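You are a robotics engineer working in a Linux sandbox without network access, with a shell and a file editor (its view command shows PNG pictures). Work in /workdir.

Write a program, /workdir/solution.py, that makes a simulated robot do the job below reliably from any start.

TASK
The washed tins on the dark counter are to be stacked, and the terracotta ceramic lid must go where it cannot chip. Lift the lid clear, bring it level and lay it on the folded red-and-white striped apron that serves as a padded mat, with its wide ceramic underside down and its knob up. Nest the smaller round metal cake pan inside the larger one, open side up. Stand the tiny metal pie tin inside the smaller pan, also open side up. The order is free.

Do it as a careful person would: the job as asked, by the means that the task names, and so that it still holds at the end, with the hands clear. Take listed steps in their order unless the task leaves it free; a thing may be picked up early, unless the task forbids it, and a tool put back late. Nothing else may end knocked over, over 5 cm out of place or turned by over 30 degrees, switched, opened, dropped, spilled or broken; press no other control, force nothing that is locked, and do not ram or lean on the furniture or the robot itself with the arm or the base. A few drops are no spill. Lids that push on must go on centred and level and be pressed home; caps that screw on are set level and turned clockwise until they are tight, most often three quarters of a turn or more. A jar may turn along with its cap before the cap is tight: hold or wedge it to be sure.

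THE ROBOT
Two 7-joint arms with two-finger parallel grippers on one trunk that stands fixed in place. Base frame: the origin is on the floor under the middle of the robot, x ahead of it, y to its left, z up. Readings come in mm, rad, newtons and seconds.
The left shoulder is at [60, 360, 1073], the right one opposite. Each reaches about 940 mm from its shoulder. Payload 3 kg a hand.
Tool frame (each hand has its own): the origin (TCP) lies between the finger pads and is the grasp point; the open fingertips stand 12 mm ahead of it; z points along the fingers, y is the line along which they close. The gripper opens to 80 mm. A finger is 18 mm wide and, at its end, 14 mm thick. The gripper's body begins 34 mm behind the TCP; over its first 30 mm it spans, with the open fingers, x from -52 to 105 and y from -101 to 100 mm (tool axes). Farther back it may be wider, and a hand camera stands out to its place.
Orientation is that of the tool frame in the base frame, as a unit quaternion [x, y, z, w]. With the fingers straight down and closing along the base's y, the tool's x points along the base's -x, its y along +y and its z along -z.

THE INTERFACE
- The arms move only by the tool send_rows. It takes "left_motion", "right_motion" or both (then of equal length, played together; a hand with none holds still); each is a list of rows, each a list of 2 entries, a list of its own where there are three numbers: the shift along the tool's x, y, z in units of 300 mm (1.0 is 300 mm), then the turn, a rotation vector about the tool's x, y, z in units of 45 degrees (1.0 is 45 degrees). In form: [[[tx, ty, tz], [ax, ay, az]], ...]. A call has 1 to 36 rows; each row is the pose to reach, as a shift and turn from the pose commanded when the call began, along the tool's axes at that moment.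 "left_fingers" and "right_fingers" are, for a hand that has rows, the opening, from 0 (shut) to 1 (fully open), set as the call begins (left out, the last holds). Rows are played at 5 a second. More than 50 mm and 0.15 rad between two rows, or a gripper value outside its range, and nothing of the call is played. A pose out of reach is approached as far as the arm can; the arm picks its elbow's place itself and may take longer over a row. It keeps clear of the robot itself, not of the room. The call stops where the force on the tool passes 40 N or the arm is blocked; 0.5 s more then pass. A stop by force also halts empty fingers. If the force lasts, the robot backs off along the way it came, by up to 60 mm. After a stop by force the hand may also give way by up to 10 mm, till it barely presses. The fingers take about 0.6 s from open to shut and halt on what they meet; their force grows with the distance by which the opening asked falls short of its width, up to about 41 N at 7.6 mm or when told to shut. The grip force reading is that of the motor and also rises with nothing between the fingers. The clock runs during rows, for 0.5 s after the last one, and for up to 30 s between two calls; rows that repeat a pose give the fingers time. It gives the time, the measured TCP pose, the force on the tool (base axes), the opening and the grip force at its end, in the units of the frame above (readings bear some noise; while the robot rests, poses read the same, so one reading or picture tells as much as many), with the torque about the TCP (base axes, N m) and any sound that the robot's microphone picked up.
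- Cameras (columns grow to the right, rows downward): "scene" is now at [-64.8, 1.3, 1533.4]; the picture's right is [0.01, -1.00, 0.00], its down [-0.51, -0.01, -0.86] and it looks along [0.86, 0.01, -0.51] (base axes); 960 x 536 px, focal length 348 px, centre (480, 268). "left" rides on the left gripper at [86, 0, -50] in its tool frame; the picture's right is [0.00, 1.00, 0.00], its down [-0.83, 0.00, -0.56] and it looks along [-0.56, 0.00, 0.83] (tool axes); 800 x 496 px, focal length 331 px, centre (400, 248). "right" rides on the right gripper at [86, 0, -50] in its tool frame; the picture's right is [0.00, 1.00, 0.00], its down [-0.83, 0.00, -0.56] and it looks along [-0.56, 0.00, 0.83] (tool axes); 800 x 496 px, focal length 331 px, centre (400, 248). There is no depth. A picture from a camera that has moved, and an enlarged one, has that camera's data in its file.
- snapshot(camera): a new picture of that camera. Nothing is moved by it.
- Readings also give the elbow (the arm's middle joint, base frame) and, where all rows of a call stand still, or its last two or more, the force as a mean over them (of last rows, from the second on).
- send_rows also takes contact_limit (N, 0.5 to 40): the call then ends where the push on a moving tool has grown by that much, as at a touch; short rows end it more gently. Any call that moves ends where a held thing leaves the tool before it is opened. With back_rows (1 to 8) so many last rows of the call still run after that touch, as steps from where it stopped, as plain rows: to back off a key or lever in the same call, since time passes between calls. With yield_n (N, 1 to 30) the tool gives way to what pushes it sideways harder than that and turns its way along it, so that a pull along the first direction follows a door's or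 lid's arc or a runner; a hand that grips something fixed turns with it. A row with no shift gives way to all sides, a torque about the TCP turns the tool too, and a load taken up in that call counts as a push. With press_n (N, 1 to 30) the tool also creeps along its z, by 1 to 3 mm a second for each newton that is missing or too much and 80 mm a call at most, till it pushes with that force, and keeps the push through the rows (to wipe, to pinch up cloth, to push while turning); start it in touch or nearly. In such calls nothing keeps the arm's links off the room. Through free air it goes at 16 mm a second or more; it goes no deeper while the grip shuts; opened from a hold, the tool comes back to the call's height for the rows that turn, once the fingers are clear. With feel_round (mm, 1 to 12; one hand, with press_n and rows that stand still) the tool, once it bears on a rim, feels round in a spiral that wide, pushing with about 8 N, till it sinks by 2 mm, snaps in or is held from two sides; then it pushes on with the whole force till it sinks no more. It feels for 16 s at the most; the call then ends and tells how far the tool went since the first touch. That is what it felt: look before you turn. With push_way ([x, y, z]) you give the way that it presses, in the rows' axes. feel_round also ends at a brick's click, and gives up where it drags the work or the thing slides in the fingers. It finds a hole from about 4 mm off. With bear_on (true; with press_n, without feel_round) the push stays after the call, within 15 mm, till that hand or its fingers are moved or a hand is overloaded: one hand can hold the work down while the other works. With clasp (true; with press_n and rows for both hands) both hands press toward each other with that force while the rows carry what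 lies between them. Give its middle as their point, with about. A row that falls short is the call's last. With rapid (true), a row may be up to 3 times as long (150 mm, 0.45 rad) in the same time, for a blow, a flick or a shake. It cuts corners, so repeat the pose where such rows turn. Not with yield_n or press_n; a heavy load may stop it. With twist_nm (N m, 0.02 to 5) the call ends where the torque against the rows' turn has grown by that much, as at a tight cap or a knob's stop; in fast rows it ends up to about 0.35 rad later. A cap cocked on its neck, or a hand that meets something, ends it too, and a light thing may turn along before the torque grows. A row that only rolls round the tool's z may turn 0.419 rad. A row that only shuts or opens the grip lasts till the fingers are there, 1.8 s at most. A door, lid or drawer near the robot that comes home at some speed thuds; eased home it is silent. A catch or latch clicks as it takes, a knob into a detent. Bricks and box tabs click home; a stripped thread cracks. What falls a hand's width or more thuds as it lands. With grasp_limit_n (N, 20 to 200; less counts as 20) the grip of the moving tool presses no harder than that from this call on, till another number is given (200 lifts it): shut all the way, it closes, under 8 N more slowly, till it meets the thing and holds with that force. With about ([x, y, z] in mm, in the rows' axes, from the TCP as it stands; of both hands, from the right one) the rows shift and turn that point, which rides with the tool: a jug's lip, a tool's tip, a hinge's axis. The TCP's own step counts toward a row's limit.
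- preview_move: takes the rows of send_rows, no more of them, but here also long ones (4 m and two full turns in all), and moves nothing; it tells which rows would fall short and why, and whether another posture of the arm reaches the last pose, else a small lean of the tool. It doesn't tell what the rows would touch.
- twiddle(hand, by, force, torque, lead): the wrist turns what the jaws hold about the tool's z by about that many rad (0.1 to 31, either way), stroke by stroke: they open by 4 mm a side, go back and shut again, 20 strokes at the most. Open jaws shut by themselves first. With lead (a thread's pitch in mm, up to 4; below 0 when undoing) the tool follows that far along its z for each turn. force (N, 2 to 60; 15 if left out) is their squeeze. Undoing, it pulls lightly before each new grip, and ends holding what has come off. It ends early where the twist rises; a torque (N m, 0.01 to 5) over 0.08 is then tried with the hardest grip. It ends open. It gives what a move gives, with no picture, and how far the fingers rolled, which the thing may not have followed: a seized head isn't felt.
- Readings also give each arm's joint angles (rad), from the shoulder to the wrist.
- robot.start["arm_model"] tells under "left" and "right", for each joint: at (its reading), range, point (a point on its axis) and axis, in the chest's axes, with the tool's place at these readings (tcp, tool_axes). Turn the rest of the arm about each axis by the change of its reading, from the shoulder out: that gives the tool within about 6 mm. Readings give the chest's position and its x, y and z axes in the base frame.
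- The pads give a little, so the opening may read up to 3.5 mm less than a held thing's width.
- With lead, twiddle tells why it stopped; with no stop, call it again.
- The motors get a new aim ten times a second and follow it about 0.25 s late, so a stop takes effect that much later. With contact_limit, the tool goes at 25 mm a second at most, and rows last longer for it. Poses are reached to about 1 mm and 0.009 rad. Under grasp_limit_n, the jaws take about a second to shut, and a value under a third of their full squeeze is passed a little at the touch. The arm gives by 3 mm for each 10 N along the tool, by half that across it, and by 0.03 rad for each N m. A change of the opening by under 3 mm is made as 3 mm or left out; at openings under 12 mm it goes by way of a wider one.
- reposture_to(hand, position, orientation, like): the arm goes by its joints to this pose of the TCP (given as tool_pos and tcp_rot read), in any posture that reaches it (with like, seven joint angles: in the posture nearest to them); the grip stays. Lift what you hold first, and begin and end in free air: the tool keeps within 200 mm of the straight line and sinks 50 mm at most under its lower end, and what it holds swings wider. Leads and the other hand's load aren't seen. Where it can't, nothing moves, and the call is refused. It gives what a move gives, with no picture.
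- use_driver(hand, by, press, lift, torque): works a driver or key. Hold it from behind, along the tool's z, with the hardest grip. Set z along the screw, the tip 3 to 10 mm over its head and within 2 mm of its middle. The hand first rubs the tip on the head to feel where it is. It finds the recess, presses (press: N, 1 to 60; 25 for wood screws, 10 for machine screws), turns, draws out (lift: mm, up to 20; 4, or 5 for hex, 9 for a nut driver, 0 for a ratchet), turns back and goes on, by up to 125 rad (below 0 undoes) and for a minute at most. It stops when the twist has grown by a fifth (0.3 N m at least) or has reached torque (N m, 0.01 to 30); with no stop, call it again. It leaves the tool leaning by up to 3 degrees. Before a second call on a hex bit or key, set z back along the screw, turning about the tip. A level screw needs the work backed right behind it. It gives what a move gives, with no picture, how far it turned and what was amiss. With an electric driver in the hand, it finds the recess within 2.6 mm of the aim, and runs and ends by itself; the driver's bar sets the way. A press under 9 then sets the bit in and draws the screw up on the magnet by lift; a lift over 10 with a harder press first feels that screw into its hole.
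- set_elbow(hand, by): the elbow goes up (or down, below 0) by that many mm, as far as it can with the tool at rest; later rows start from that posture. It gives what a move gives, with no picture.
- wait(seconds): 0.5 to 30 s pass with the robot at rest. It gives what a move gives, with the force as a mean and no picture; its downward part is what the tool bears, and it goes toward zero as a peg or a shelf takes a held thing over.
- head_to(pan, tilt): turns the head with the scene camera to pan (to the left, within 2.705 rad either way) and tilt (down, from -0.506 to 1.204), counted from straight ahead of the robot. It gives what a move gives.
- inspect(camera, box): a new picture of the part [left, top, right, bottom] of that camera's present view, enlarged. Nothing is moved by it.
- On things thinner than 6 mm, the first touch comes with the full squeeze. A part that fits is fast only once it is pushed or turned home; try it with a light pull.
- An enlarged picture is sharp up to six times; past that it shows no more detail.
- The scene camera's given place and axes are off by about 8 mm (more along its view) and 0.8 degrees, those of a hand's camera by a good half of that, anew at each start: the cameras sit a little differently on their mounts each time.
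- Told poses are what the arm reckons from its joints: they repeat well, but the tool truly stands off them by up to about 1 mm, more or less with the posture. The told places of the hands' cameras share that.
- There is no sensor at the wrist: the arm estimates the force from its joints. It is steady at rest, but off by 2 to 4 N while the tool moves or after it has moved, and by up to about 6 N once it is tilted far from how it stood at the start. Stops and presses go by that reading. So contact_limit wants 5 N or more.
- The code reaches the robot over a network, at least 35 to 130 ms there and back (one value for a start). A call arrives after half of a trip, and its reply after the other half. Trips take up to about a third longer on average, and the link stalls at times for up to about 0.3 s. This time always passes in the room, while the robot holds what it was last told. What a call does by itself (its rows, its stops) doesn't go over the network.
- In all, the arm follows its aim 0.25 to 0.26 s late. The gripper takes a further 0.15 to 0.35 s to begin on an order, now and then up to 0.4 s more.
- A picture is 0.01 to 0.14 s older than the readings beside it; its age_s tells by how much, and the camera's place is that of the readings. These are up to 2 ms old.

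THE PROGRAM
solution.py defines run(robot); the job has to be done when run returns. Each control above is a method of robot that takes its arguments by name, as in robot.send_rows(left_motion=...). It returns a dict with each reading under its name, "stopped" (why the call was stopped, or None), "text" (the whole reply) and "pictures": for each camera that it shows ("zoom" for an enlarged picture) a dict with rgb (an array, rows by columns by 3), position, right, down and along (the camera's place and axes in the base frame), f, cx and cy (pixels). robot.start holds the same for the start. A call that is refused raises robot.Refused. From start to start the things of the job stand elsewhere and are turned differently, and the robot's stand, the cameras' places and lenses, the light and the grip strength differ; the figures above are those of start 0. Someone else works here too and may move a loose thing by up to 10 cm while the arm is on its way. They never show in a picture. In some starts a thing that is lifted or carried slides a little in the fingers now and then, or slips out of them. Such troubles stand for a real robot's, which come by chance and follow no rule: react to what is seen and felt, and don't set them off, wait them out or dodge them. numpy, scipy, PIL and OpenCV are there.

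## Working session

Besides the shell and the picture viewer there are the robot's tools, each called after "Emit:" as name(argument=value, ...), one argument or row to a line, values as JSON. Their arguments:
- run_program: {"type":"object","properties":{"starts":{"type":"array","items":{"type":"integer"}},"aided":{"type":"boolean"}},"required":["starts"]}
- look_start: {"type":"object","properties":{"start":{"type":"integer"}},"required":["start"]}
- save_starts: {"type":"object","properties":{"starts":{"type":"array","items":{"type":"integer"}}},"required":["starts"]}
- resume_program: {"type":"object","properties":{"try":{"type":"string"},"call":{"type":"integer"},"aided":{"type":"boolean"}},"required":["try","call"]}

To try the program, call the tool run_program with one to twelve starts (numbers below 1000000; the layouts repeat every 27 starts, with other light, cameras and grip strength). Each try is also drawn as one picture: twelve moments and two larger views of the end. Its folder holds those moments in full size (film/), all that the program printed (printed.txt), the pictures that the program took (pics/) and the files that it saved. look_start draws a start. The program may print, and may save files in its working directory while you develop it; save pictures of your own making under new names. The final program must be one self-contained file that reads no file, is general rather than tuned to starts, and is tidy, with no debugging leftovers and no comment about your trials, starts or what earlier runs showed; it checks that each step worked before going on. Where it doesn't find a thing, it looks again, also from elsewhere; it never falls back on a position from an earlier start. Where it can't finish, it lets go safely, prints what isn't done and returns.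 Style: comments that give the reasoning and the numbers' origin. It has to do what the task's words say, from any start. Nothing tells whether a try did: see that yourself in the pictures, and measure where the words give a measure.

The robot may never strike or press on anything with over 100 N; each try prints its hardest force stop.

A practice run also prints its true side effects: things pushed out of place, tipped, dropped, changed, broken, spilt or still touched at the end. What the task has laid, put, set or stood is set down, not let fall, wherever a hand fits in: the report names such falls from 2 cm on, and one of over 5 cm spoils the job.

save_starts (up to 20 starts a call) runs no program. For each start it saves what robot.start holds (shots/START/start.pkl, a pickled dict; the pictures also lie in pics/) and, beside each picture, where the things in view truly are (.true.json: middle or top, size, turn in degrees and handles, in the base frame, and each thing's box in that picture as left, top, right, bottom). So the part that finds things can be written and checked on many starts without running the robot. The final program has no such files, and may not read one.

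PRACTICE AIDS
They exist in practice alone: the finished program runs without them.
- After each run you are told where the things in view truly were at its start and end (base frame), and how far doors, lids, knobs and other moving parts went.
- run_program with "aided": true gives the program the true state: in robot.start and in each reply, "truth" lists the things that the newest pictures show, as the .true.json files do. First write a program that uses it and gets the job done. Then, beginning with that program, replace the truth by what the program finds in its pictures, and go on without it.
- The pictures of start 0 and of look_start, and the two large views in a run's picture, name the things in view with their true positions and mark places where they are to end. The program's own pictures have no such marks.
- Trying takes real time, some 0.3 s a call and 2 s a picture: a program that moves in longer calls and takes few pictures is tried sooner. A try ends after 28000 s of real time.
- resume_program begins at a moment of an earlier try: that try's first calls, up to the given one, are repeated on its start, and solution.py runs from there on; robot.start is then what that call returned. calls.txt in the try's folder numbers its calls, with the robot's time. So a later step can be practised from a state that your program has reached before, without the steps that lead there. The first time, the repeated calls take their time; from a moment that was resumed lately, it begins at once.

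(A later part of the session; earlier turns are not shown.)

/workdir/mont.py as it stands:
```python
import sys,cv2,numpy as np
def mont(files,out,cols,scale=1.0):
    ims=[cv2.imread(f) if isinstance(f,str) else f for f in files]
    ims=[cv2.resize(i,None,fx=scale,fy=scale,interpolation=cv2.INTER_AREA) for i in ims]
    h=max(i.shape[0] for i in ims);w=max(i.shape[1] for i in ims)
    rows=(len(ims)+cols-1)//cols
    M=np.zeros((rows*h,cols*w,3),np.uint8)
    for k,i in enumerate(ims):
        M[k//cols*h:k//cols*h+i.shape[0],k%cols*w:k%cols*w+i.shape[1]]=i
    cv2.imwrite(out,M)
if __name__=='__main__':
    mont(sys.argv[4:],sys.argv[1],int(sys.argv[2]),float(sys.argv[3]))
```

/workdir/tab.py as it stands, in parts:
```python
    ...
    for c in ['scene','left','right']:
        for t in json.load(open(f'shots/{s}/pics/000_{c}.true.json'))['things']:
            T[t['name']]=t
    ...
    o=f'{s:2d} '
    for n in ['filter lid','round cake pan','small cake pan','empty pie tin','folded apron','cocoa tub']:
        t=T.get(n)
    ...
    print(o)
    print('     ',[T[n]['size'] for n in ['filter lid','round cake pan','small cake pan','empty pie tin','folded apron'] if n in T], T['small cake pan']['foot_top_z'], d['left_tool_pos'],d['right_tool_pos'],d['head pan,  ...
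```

View /workdir/v/a.png

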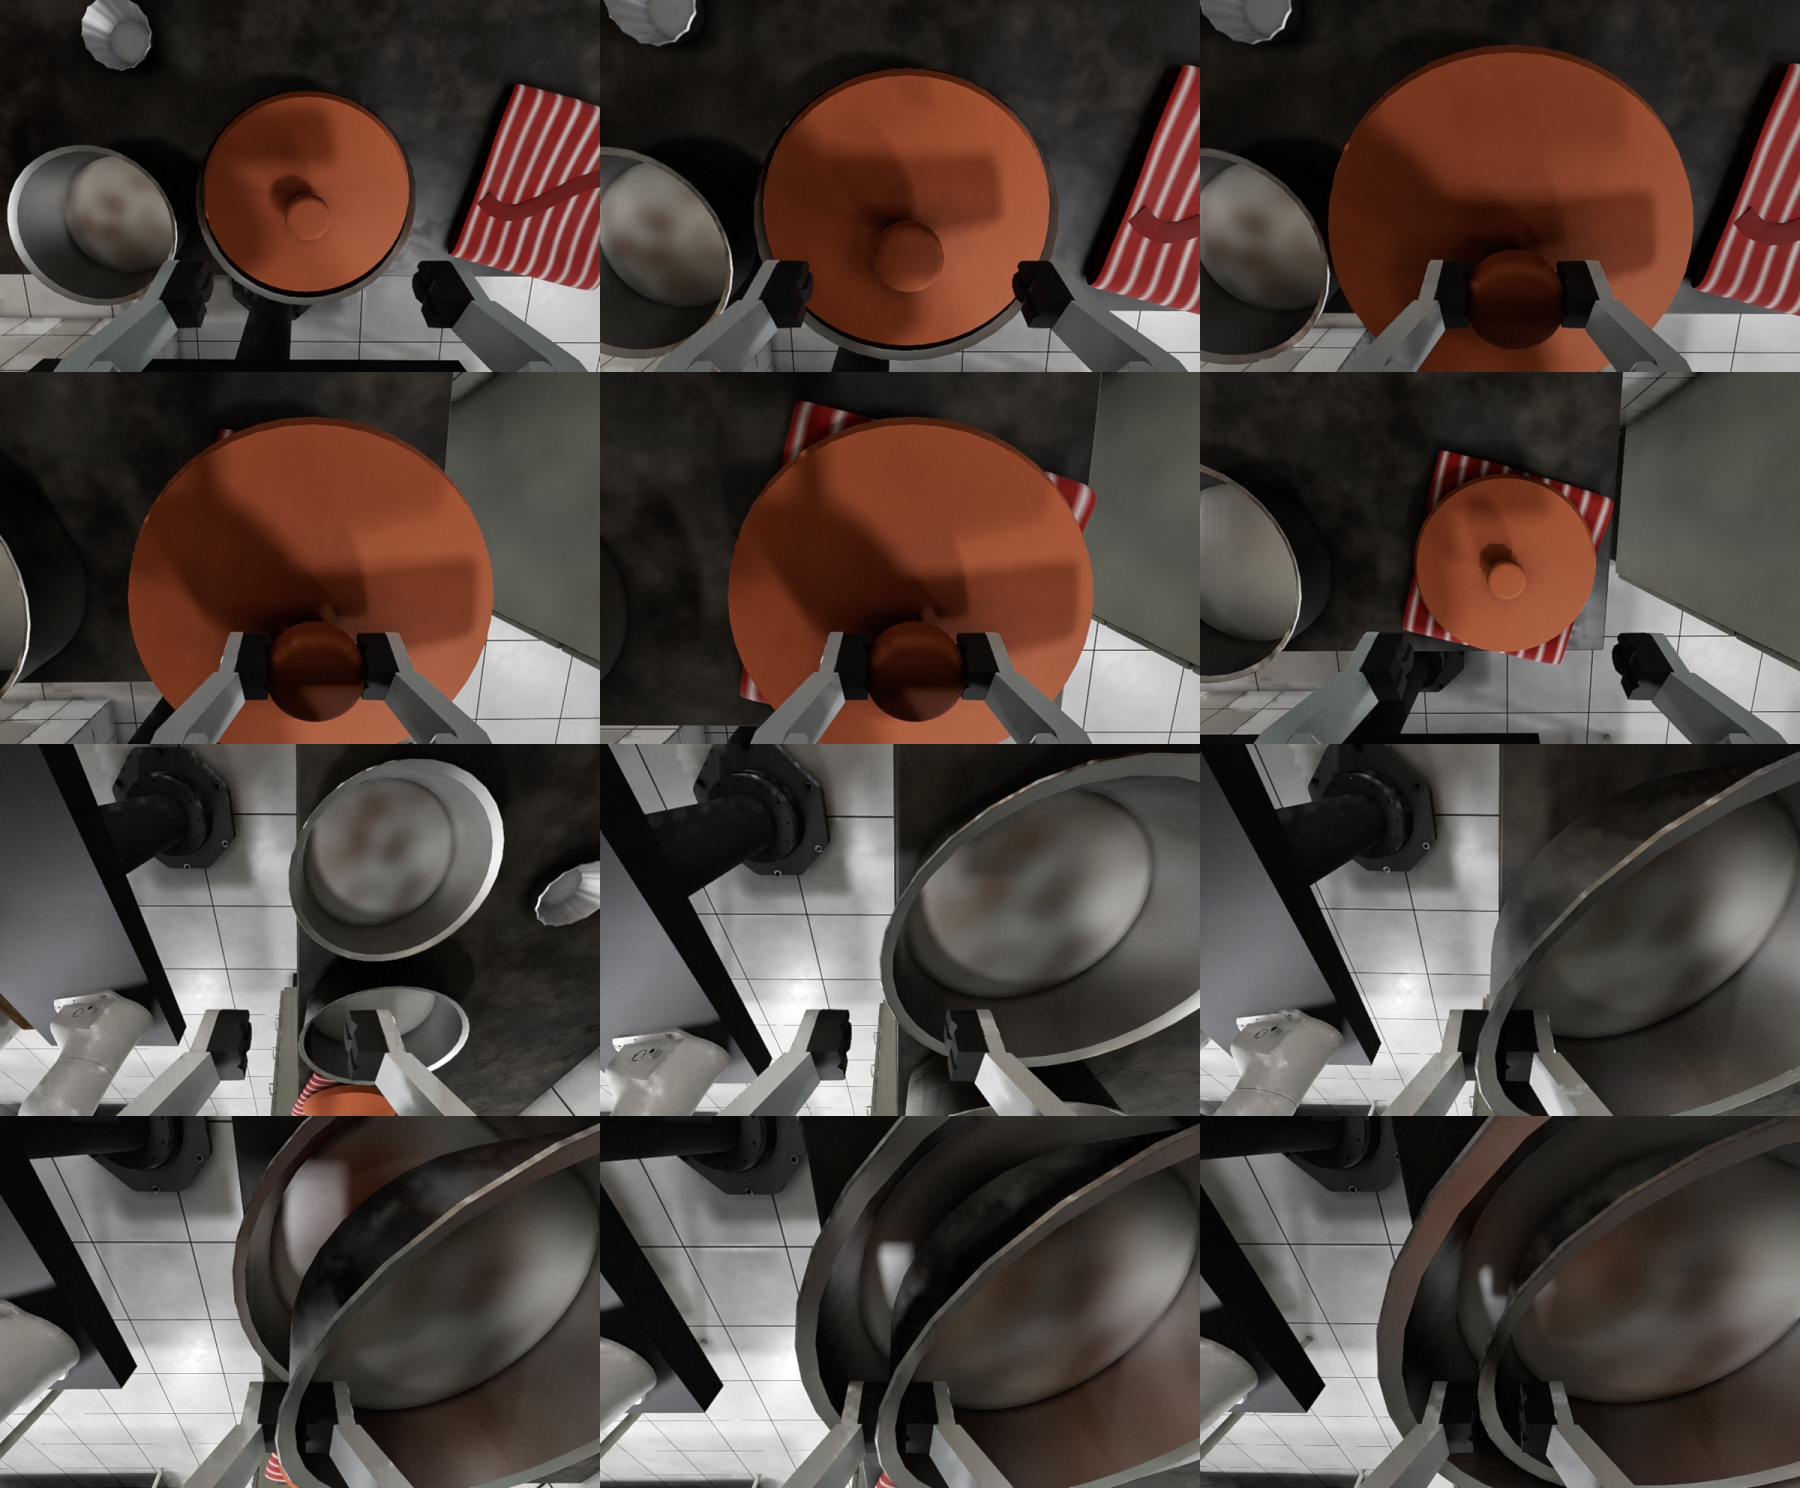

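View /workdir/v/b.png

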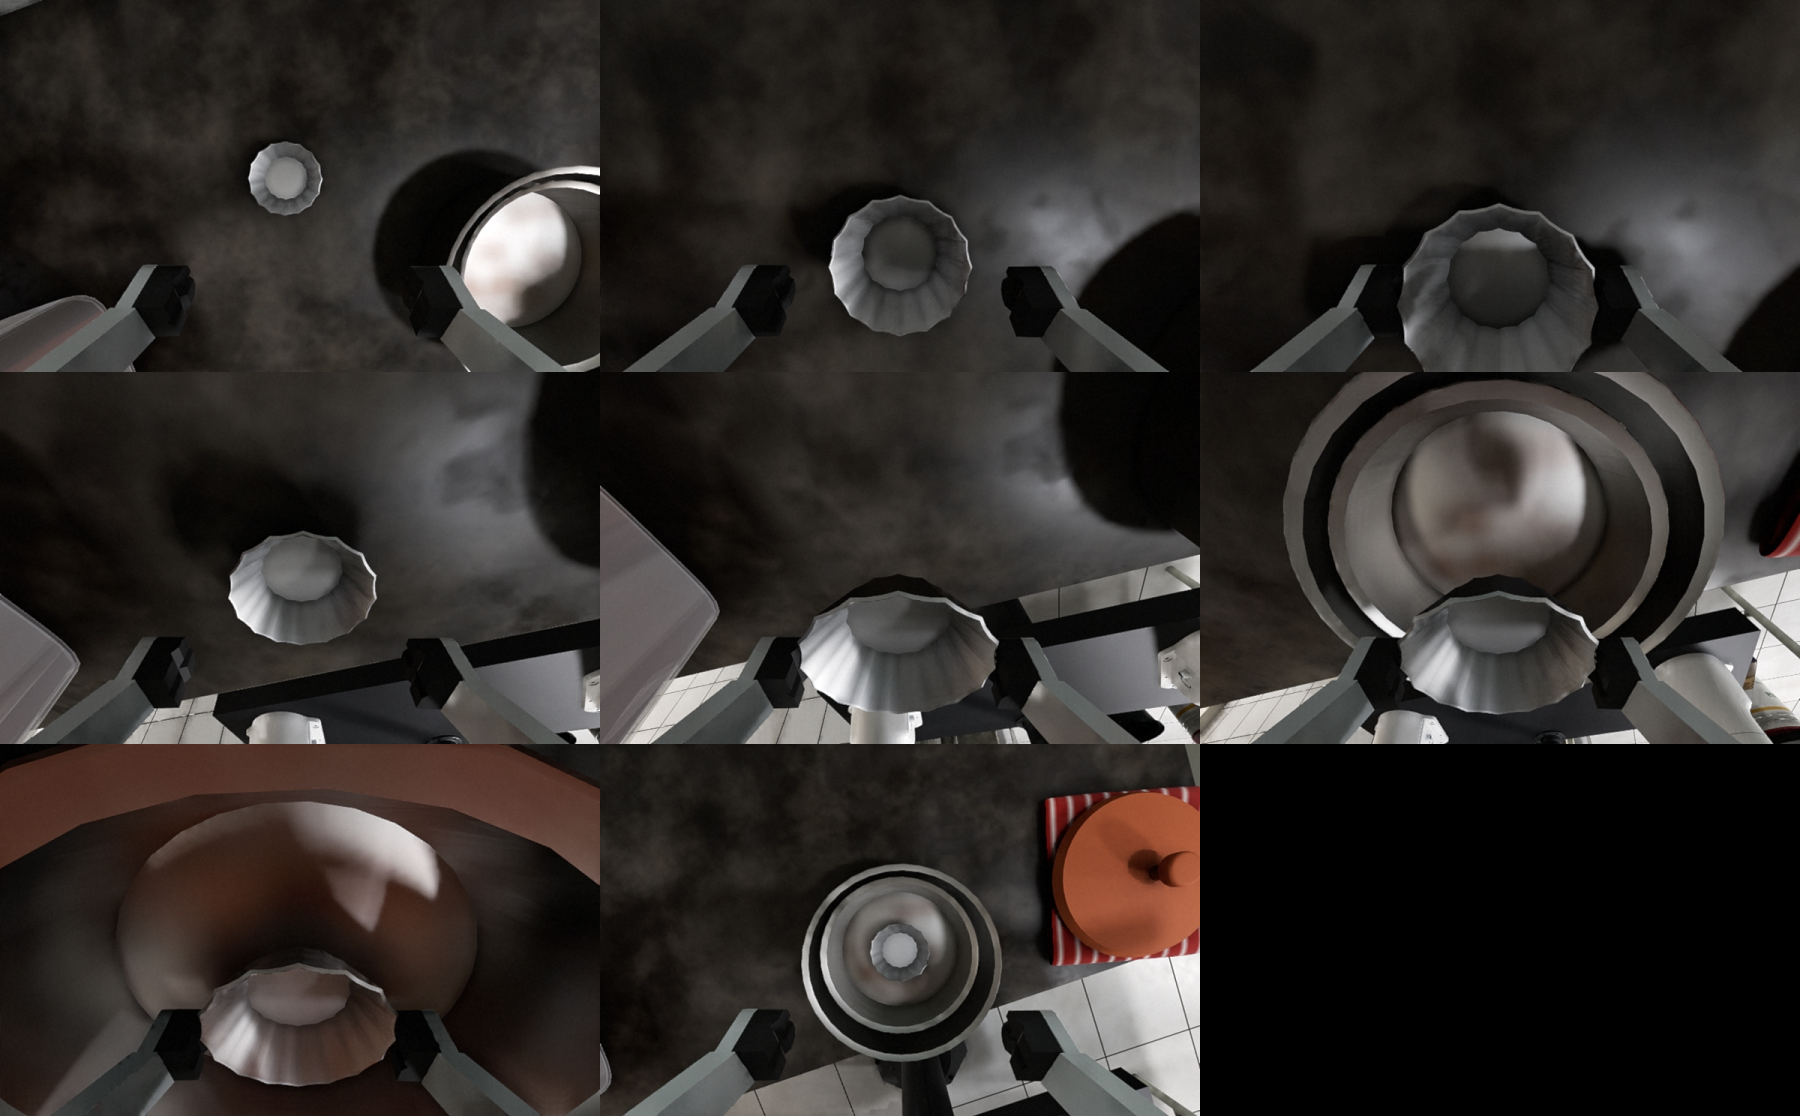

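```bash
cd /workdir; python3 - <<'E'
import cv2
from mont import mont
R='runs/005_start0/pics/'
mont([cv2.imread(R+f'{n:03d}_scene.png')[70:300,340:740] for n in (7,25,29,57,61,73,83,121,132)],'v/a.png',3,1.5)
E
```

```text
(no output)
```

View /workdir/v/a.png

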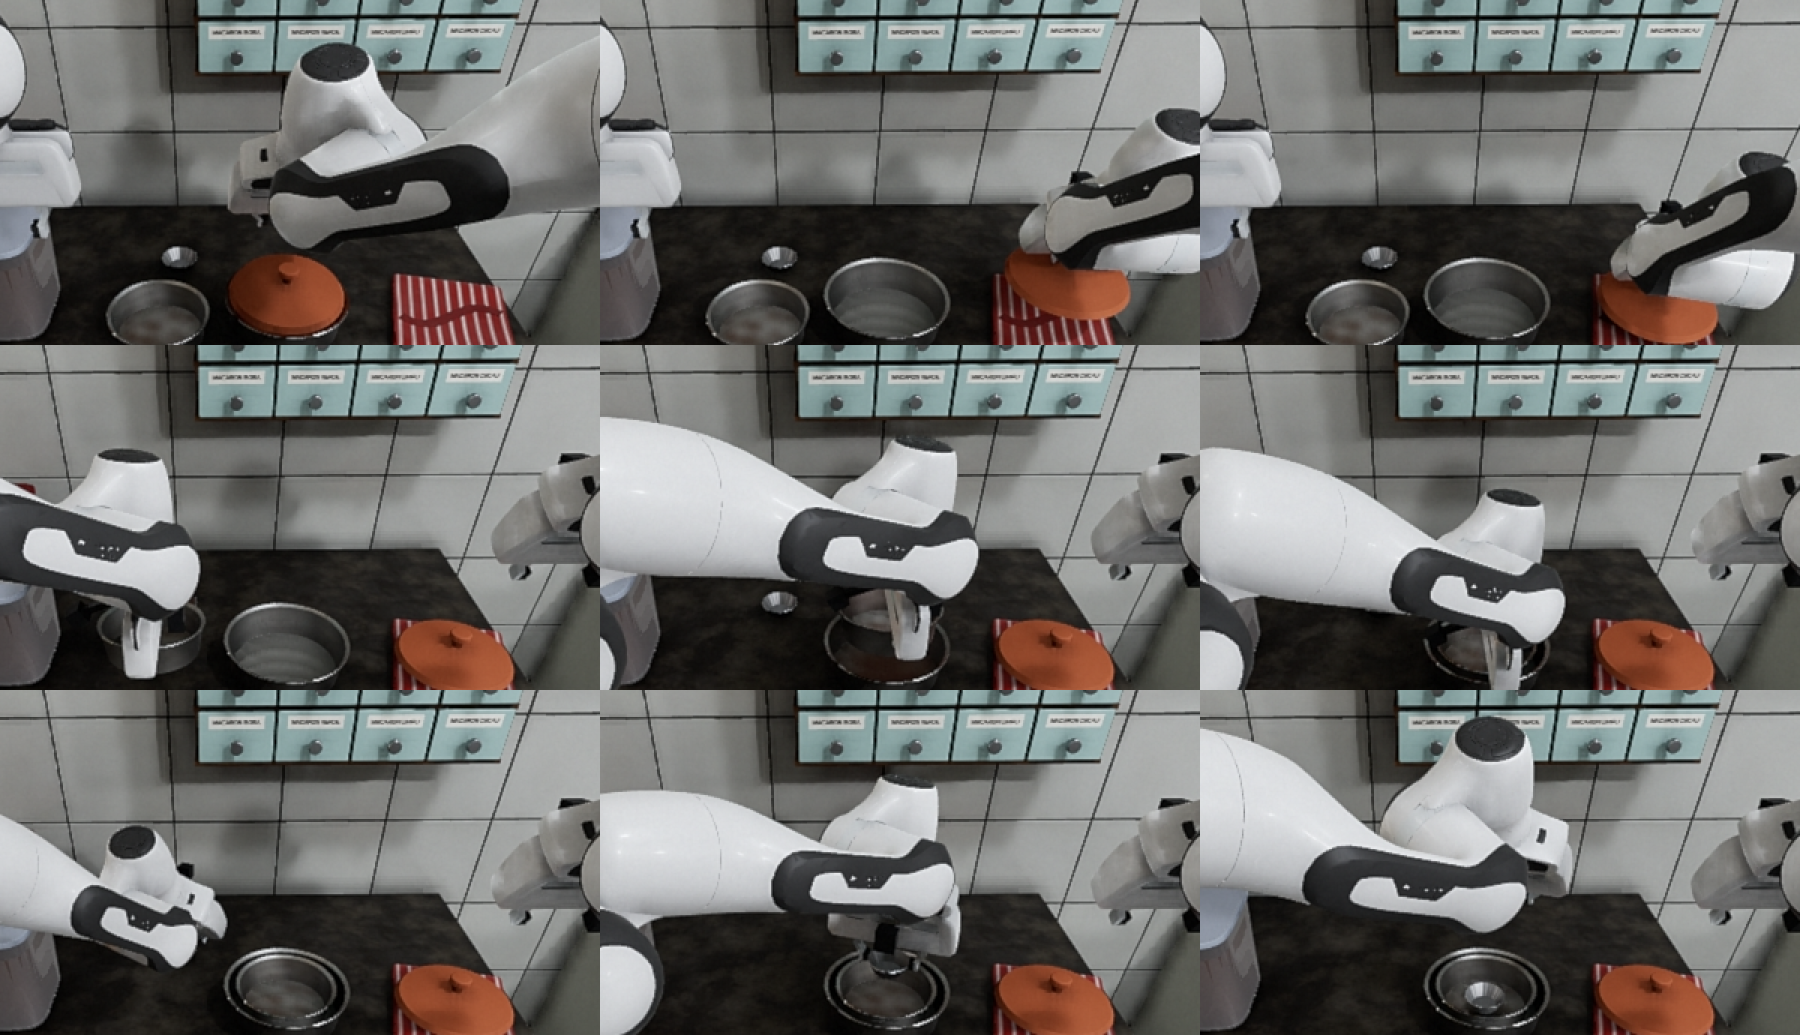

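```bash
cd /workdir; cat > polar.py <<'E'
import json,cv2,numpy as np
from mont import mont
def load(p):
    d=json.load(open(p+'.json')); d={k:np.array(v) for k,v in d.items()}; d['rgb']=cv2.imread(p+'.png')[:,:,::-1].copy(); return d
def proj(d,P):
    q=P-d['position']; z=q@d['along']; return np.stack([d['cx']+d['f']*(q@d['right'])/z,d['cy']+d['f']*(q@d['down'])/z],-1)
def polar(d,c,r0,r1,s=8):
    th=np.radians(np.arange(0,360,0.25)); r=np.arange(r0,r1,1/s)
    P=np.array(c)+r[:,None,None]*np.stack([np.cos(th),np.sin(th),0*th],-1)
    uv=(proj(d,P)-0.5).astype(np.float32)
    im=cv2.remap(d['rgb'][:,:,::-1].copy(),uv[...,0],uv[...,1],cv2.INTER_CUBIC)
    im=(255*(im/255.)**0.7).astype(np.uint8)
    for k in range(int(np.ceil(r0/5)*5),int(r1),5):
        y=int((k-r0)*s); im[y,::12]=(0,255,0); cv2.putText(im,str(k),(0,y),0,0.4,(0,255,255))
    return im
if __name__=='__main__':
    R='runs/005_start0/pics/'
    ims=[polar(load(R+'131_left'),(608,-120,967),72,110),polar(load(R+'006_right'),(579,93,957),68,92),polar(load(R+'042_left'),(579,93,957),68,92),polar(load('runs/004_start0/pics/020_left'),(579,93,957),68,92),polar(load(R+'082_left'),(772,68,928),26,40),polar(load(R+'037_right'),(608,-409,925),85,110)]
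    cv2.imwrite('v/a.png',np.vstack(ims))
E
python3 polar.py
```

```text
(no output)
```

View /workdir/v/a.png

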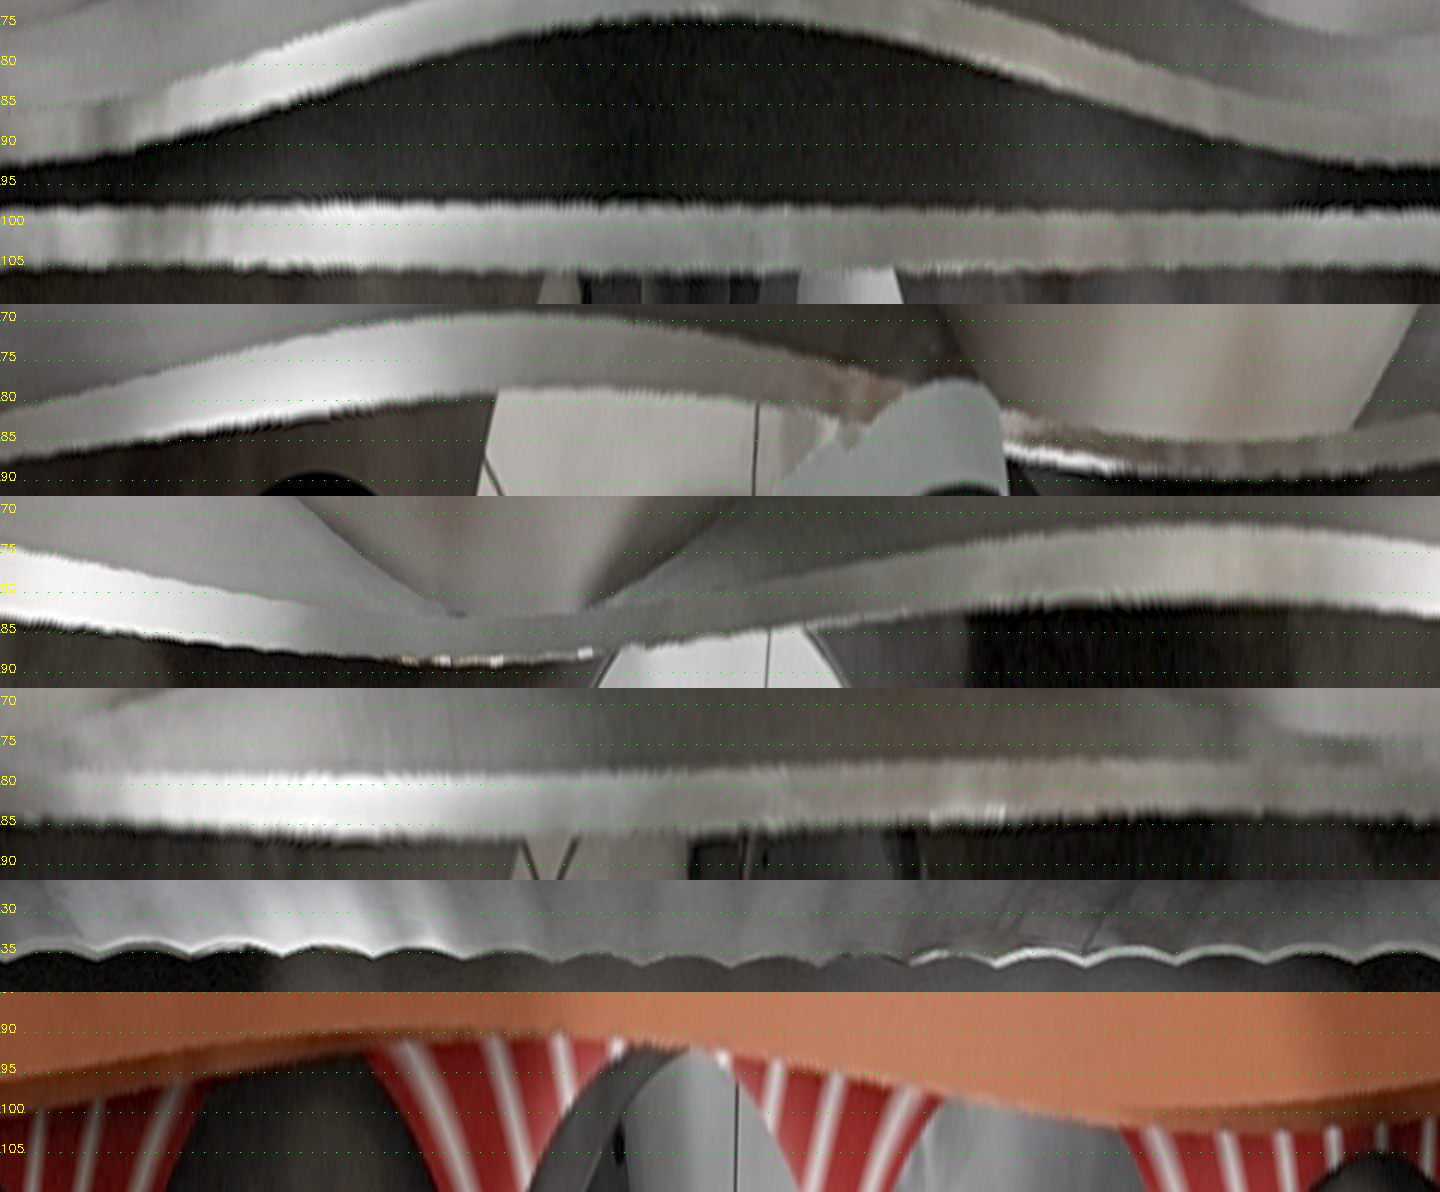

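```bash
cd /workdir; python3 - <<'E'
import json,os,numpy as np
seen={}
for s in range(40):
    T={}
    for c in ['scene','left','right']:
        for t in json.load(open(f'shots/{s}/pics/000_{c}.true.json'))['things']: T[t['name']]=t
    o=np.array(T['round cake pan']['centre'])*[1,1,0]
    for n,t in T.items():
        if 'centre' in t and n not in('folded apron','small cake pan','empty pie tin'):
            seen.setdefault(n,set()).add((tuple((np.array(t['centre'])-o).astype(int).tolist()),tuple(t.get('size',())),t.get('yaw'),tuple(t.get('foot_top_z',()))))
for n,v in seen.items(): print(n,list(v)[:3],len(v))
from polar import *
def onplane(d,u,v,ax,val):
    r=d['along']+(u-d['cx'])/d['f']*d['right']+(v-d['cy'])/d['f']*d['down']; return d['position']+r*(val-d['position'][ax])/r[ax]
def ortho(d,z,x0=450,x1=1060,y0=-620,y1=520):
    X,Y=np.meshgrid(np.arange(x1,x0,-1.),np.arange(y1,y0,-1.),indexing='ij'); P=np.stack([X,Y,0*X+z],-1)
    uv=(proj(d,P)-0.5).astype(np.float32); im=cv2.remap(d['rgb'][:,:,::-1].copy(),uv[...,0],uv[...,1],cv2.INTER_LINEAR)
    im=(255*(im/255.)**0.6).astype(np.uint8)
    for x in range(500,x1,100): im[x1-x,::8]=(0,255,0); cv2.putText(im,str(x),(0,x1-x),0,0.4,(0,255,255))
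    for y in range(-600,y1,100): im[::8,y1-y]=(0,255,0); cv2.putText(im,str(y),(y1-y,12),0,0.4,(0,255,255))
    return im
cv2.imwrite('v/a.png',np.vstack([ortho(load('runs/004_start0/pics/028_right'),905),ortho(load('runs/004_start0/pics/032_scene'),905)]))
E
```

```text
filter lid [((3, 0, 993), (192.0, 192.0, 54.0), 0.0, (961.0, 1026.0))] 1
cocoa tub lid [((40, 485, 1086), (197.0, 176.0, 10.0), 0.0, (1081.0, 1091.0))] 1
round cake pan [((0, 0, 936), (208.0, 198.0, 62.0), 0.0, (905.0, 967.0))] 1
pink macaron drawer [((259, 134, 1273), (), None, ()), ((236, 82, 1273), (), None, ()), ((259, 110, 1273), (), None, ())] 23
cocoa tub [((40, 485, 996), (188.0, 168.0, 182.0), 0.0, (905.0, 1087.0))] 1
green leaf drawer [((259, 118, 1358), (), None, ()), ((259, 132, 1358), (), None, ()), ((287, 82, 1358), (), None, ())] 20
gold star drawer [((259, 113, 1443), (), None, ()), ((259, 118, 1443), (), None, ()), ((287, 82, 1443), (), None, ())] 8
yellow macaron drawer [((289, -174, 1273), (), None, ()), ((293, -174, 1273), (), None, ()), ((259, -125, 1273), (), None, ())] 20
green macaron drawer [((259, -10, 1273), (), None, ()), ((227, -46, 1273), (), None, ()), ((259, -3, 1273), (), None, ())] 22
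purple butterfly drawer [((259, -140, 1358), (), None, ()), ((293, -174, 1358), (), None, ()), ((259, -161, 1358), (), None, ())] 19
brown leaf drawer [((259, -15, 1358), (), None, ()), ((236, -46, 1358), (), None, ()), ((293, -46, 1358), (), None, ())] 16
red heart drawer [((279, -174, 1443), (), None, ()), ((259, -141, 1443), (), None, ()), ((237, -174, 1443), (), None, ())] 6
blue star drawer [((226, -46, 1443), (), None, ())] 1
brown macaron drawer [((259, -269, 1273), (), None, ()), ((259, -275, 1273), (), None, ()), ((232, -302, 1273), (), None, ())] 13
cinnamon jar [((260, 565, 1180), (80.0, 80.0, 168.0), -70.0, (1096.0, 1264.0)), ((259, 565, 1180), (80.0, 80.0, 168.0), -70.0, (1096.0, 1264.0))] 2
guava paste tub lid [((269, 550, 1092), (156.0, 156.0, 10.0), 0.0, (1086.0, 1097.0)), ((270, 550, 1091), (156.0, 156.0, 10.0), 0.0, (1086.0, 1096.0))] 2
oats tub lid [((65, 680, 1076), (166.0, 166.0, 10.0), 0.0, (1071.0, 1081.0))] 1
guava paste tub [((270, 550, 999), (148.0, 148.0, 187.0), 0.0, (905.0, 1092.0))] 1
matchbox [((-80, 660, 914), (50.0, 100.0, 18.0), 8.0, (905.0, 923.0))] 1
orange butterfly drawer [((293, -302, 1358), (), None, ()), ((259, -268, 1358), (), None, ()), ((259, -265, 1358), (), None, ())] 12
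lid [((260, 565, 1260), (68.0, 68.0, 15.0), -70.0, (1252.0, 1267.0))] 1
oats tub [((65, 680, 991), (158.0, 158.0, 172.0), 0.0, (905.0, 1077.0))] 1
white heart drawer [((279, -302, 1443), (), None, ()), ((259, -265, 1443), (), None, ()), ((294, -302, 1443), (), None, ())] 4
```

View /workdir/v/a.png

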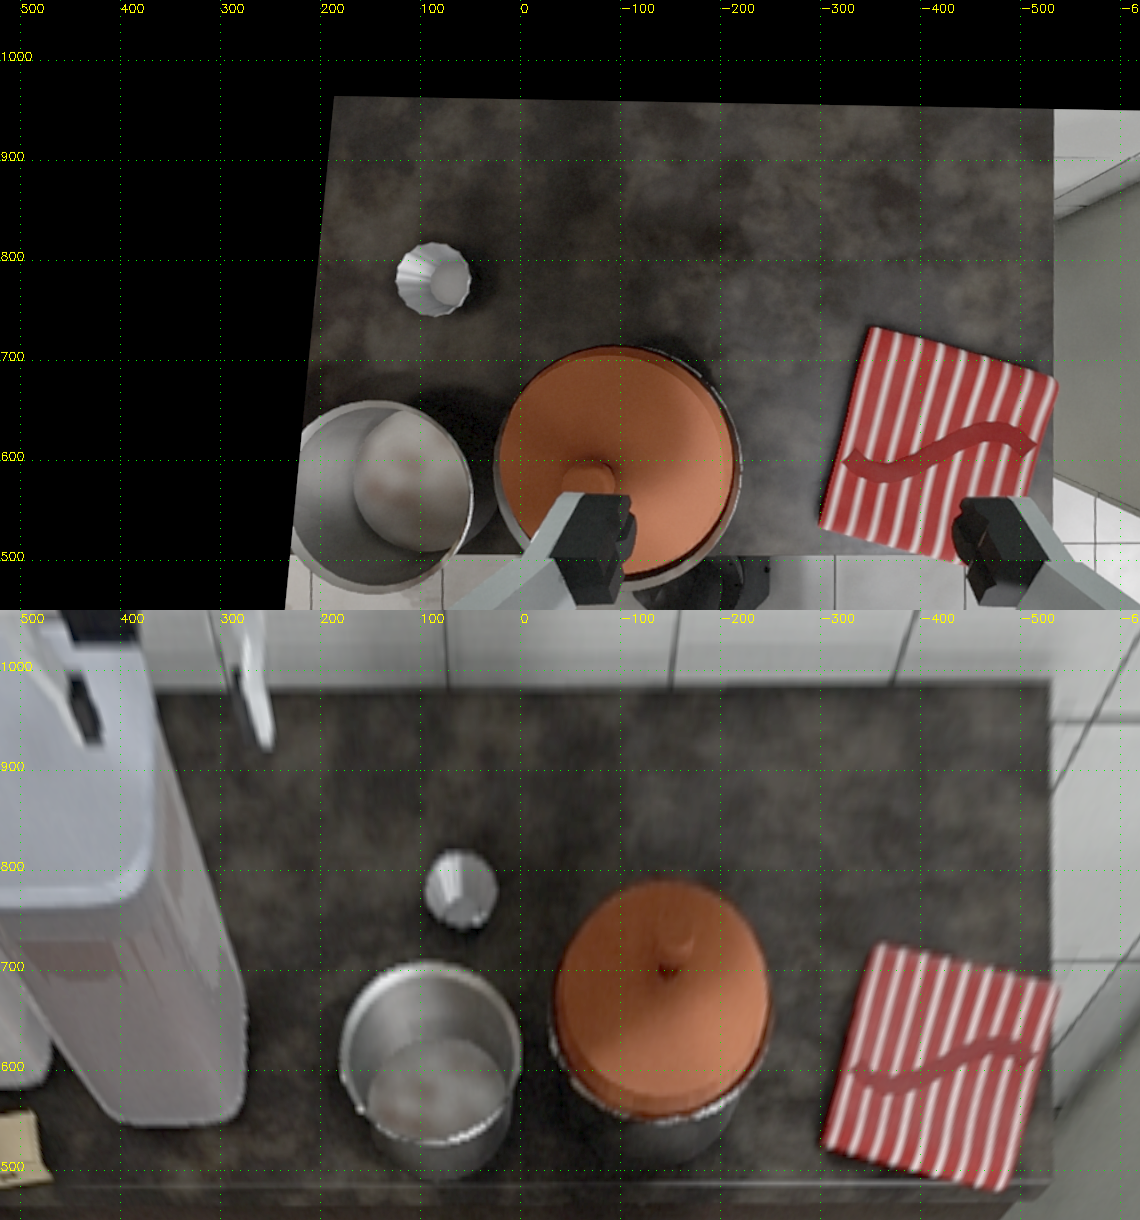

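```bash
cd /workdir; python3 - <<'E'
import json,os,numpy as np
from polar import *
col={'pink macaron':0,'green leaf':0,'gold star':0,'green macaron':1,'brown leaf':1,'blue star':1,'yellow macaron':2,'purple butterfly':2,'red heart':2,'brown macaron':3,'orange butterfly':3,'white heart':3}
ims=[]
for s in range(27):
    T={}
    for c in ['scene','left','right']:
        for t in json.load(open(f'shots/{s}/pics/000_{c}.true.json'))['things']: T[t['name']]=t
    cab={(t['centre'][0],t['centre'][1]+128*col[n[:-7]]) for n,t in T.items() if n.endswith('drawer') and n[:-7] in col}
    out=[]
    for cam in ('left','right'):
        d=load(f'shots/{s}/pics/000_{cam}')
        X,Y=np.meshgrid(np.arange(400,1200.),np.arange(-750,300.),indexing='ij'); P=np.stack([X,Y,0*X+905],-1)
        uv=(proj(d,P)-0.5).astype(np.float32); g=cv2.remap(d['rgb'].mean(2).astype(np.float32),uv[...,0],uv[...,1],cv2.INTER_LINEAR,borderValue=np.nan)
        y0=int(d['position'][1])+750
        pr=np.nanmedian(g[:,max(0,y0-60):y0+40],axis=1); dd=np.nan_to_num(pr[8:]-pr[:-8])
        out.append((cam,400+4+int(np.argmin(dd[:200])),400+4+500+int(np.argmax(dd[500:]))))
        if cam=='right':
            pr=np.nanmedian(g[200:450],axis=0); dd=np.nan_to_num(pr[8:]-pr[:-8]); out.append(-750+4+int(np.argmin(dd[:350])))
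    print(s,T['round cake pan']['centre'][:2],cab,out)
E
```

```text
0 [608.0, -120.0] {(899.0, -38.0)} [('left', 492, 1014), ('right', 471, 1010), -605]
1 [673.0, -120.0] {(899.0, -38.0)} [('left', 504, 1014), ('right', 512, 1008), -519]
2 [640.0, -101.0] {(899.0, 12.0)} [('left', 497, 1035), ('right', 419, 1008), -481]
3 [622.0, -120.0] {(899.0, -38.0)} [('left', 527, 1016), ('right', 405, 1018), -531]
4 [663.0, -170.0] {(899.0, -88.0)} [('left', 488, 908), ('right', 497, 904), -586]
5 [620.0, -70.0] {(899.0, 12.0)} [('left', 502, 1009), ('right', 504, 1026), -477]
6 [640.0, -170.0] {(899.0, -38.0)} [('left', 501, 1011), ('right', 491, 1006), -531]
7 [640.0, -156.0] {(899.0, -38.0)} [('left', 585, 1017), ('right', 477, 1008), -528]
8 [640.0, -154.0] {(899.0, -38.0)} [('left', 525, 1024), ('right', 497, 1022), -535]
9 [640.0, -97.0] {(899.0, 12.0)} [('left', 479, 1025), ('right', 500, 1017), -478]
10 [640.0, -153.0] {(899.0, -38.0)} [('left', 498, 1003), ('right', 506, 1010), -531]
11 [640.0, -113.0] {(899.0, 12.0)} [('left', 499, 1009), ('right', 494, 1019), -483]
12 [606.0, -170.0] {(899.0, -88.0)} [('left', 557, 1028), ('right', 418, 1019), -580]
13 [667.0, -70.0] {(899.0, 12.0)} [('left', 500, 1024), ('right', 430, 1019), -477]
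14 [640.0, -198.0] {(899.0, -88.0)} [('left', 501, 1021), ('right', 473, 1011), -402]
15 [640.0, -168.0] set() [('left', 496, 991), ('right', 490, 1021), -522]
16 [640.0, -169.0] {(899.0, -38.0)} [('left', 496, 1012), ('right', 500, 1012), -529]
17 [640.0, -107.0] {(899.0, 12.0)} [('left', 498, 1009), ('right', 498, 1000), -477]
18 [672.0, -170.0] {(899.0, -88.0)} [('left', 585, 1015), ('right', 480, 1008), -575]
19 [662.0, -120.0] {(899.0, -38.0)} [('left', 509, 1010), ('right', 499, 995), -514]
20 [640.0, -170.0] {(899.0, -38.0)} [('left', 470, 1011), ('right', 431, 1009), -525]
21 [605.0, -70.0] {(899.0, 12.0)} [('left', 506, 1032), ('right', 549, 1012), -474]
22 [612.0, -170.0] {(899.0, -88.0)} [('left', 494, 1001), ('right', 486, 1011), -412]
23 [640.0, -183.0] {(899.0, -88.0)} [('left', 505, 1008), ('right', 509, 1026), -576]
24 [606.0, -70.0] {(899.0, 12.0)} [('left', 469, 949), ('right', 498, 995), -477]
25 [640.0, -222.0] {(899.0, -88.0)} [('left', 501, 1005), ('right', 495, 1008), -573]
26 [610.0, -120.0] {(899.0, -38.0)} [('left', 583, 1010), ('right', 497, 998), -531]<stdin>:16: RuntimeWarning: All-NaN slice encountered
<stdin>:19: RuntimeWarning: All-NaN slice encountered
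```

```bash
cd /workdir; python3 - <<'E'
import json,os,numpy as np
from polar import *
def samp(d,P):
    uv=proj(d,P); ok=(uv[:,0]>2)&(uv[:,0]<d['rgb'].shape[1]-2)&(uv[:,1]>2)&(uv[:,1]<340)
    im=cv2.GaussianBlur(d['rgb'],(0,0),0.8)
    return im[uv[ok,1].astype(int),uv[ok,0].astype(int)].astype(float)
rng=np.random.default_rng(0)
for s in range(0,40,2):
    T={}
    for c in ['scene','left','right']:
        for t in json.load(open(f'shots/{s}/pics/000_{c}.true.json'))['things']: T[t['name']]=t
    d=load(f'shots/{s}/pics/000_right')
    o=[s]
    for n,z,r in (('filter lid',985,55),('folded apron',922,60)):
        P=np.c_[np.array(T[n]['centre'][:2])+rng.uniform(-r,r,(600,2)),np.full(600,z)]
        c=samp(d,P)
        if len(c)<30: o.append(None); continue
        sat=(c[:,0]-c[:,1:].max(1))/(c[:,0]+10); k=sat>0.3; hue=(c[k,1]-c[k,2])/(c[k,0]-c[k,1:].min(1))
        o.append((np.median(c[k],0).astype(int).tolist(),np.round(np.percentile(sat[k],[3,50]),2).tolist(),np.round(np.percentile(hue,[2,50,98]),2).tolist()))
    P=np.c_[rng.uniform(780,980,500),rng.uniform(-300,-100,500),np.full(500,905)]; c=samp(d,P)
    g=d['rgb'].mean(2).astype(np.float32); nz=np.median(np.abs(g-cv2.GaussianBlur(g,(0,0),1.5))[g<50])
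    print(*o,np.median(c,0) if len(c) else None,round(float(nz),2),d['f'])
E
```

```text
0 ([86, 36, 17], [0.5, 0.52], [0.26, 0.27, 0.29]) ([132, 38, 37], [0.34, 0.65], [0.0, 0.01, 0.04]) None 0.94 330.6
2 ([76, 30, 13], [0.51, 0.53], [0.2, 0.26, 0.28]) None None 0.73 330.6
4 ([137, 62, 35], [0.49, 0.51], [0.25, 0.27, 0.28]) ([151, 50, 47], [0.33, 0.62], [0.01, 0.02, 0.06]) [121.5  55.   33. ] 0.78 330.6
6 ([106, 48, 26], [0.48, 0.5], [0.25, 0.28, 0.3]) ([130, 34, 32], [0.33, 0.69], [0.01, 0.02, 0.05]) [32. 27. 23.] 1.01 330.6
8 ([96, 41, 20], [0.46, 0.51], [0.23, 0.27, 0.29]) ([136, 41, 40], [0.33, 0.64], [-0.01, 0.01, 0.03]) [37. 34. 28.] 1.15 330.6
10 ([90, 38, 20], [0.5, 0.52], [0.2, 0.26, 0.28]) ([134, 36, 36], [0.33, 0.67], [-0.04, 0.0, 0.01]) [31.  28.  22.5] 0.63 330.6
12 ([109, 47, 24], [0.47, 0.53], [0.25, 0.27, 0.29]) ([127, 31, 28], [0.35, 0.69], [0.01, 0.03, 0.09]) [30.  25.  20.5] 1.15 330.6
14 None None None 0.9 330.6
16 ([101, 44, 23], [0.49, 0.51], [0.24, 0.27, 0.3]) ([137, 34, 32], [0.34, 0.69], [0.0, 0.02, 0.05]) [31.5 26.  22.5] 1.42 330.6
18 ([163, 83, 51], [0.43, 0.46], [0.26, 0.28, 0.31]) ([145, 44, 43], [0.34, 0.64], [-0.01, 0.01, 0.04]) None 1.93 330.6
20 ([124, 55, 30], [0.5, 0.52], [0.25, 0.27, 0.28]) ([132, 32, 29], [0.35, 0.7], [0.02, 0.03, 0.09]) [29.5 25.  21. ] 1.03 330.6
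22 ([115, 52, 29], [0.45, 0.5], [0.25, 0.27, 0.29]) ([143, 41, 40], [0.33, 0.66], [0.0, 0.01, 0.02]) [33. 30. 27.] 0.74 330.6
24 ([78, 34, 16], [0.48, 0.51], [0.21, 0.28, 0.3]) ([124, 43, 43], [0.33, 0.59], [-0.03, 0.0, 0.01]) [34.5 32.  29. ] 0.84 330.6
26 ([108, 50, 28], [0.45, 0.49], [0.25, 0.28, 0.3]) ([127, 39, 39], [0.35, 0.63], [-0.04, 0.0, 0.02]) [32. 31. 29.] 1.35 330.6
28 ([101, 43, 23], [0.48, 0.52], [0.24, 0.26, 0.29]) ([125, 38, 37], [0.33, 0.64], [0.0, 0.01, 0.03]) [34. 30. 28.] 0.7 330.6
30 ([145, 58, 31], [0.52, 0.56], [0.22, 0.24, 0.25]) ([152, 37, 33], [0.33, 0.7], [0.02, 0.04, 0.11]) [36. 27. 22.] 0.89 330.6
32 ([149, 71, 44], [0.47, 0.49], [0.24, 0.27, 0.29]) ([144, 42, 41], [0.34, 0.65], [-0.01, 0.01, 0.03]) [33. 29. 25.] 1.34 330.6
34 ([108, 49, 27], [0.48, 0.5], [0.25, 0.27, 0.29]) ([128, 43, 42], [0.32, 0.6], [-0.01, 0.0, 0.02]) [38.  36.  30.5] 0.67 330.6
36 ([72, 28, 12], [0.49, 0.54], [0.18, 0.27, 0.3]) ([125, 33, 31], [0.32, 0.67], [0.0, 0.02, 0.05]) [32. 29. 26.] 1.56 330.6
38 ([85, 35, 16], [0.48, 0.53], [0.23, 0.27, 0.29]) ([130, 41, 40], [0.34, 0.61], [0.0, 0.02, 0.04]) [30.5 27.  23. ] 0.74 330.6
```

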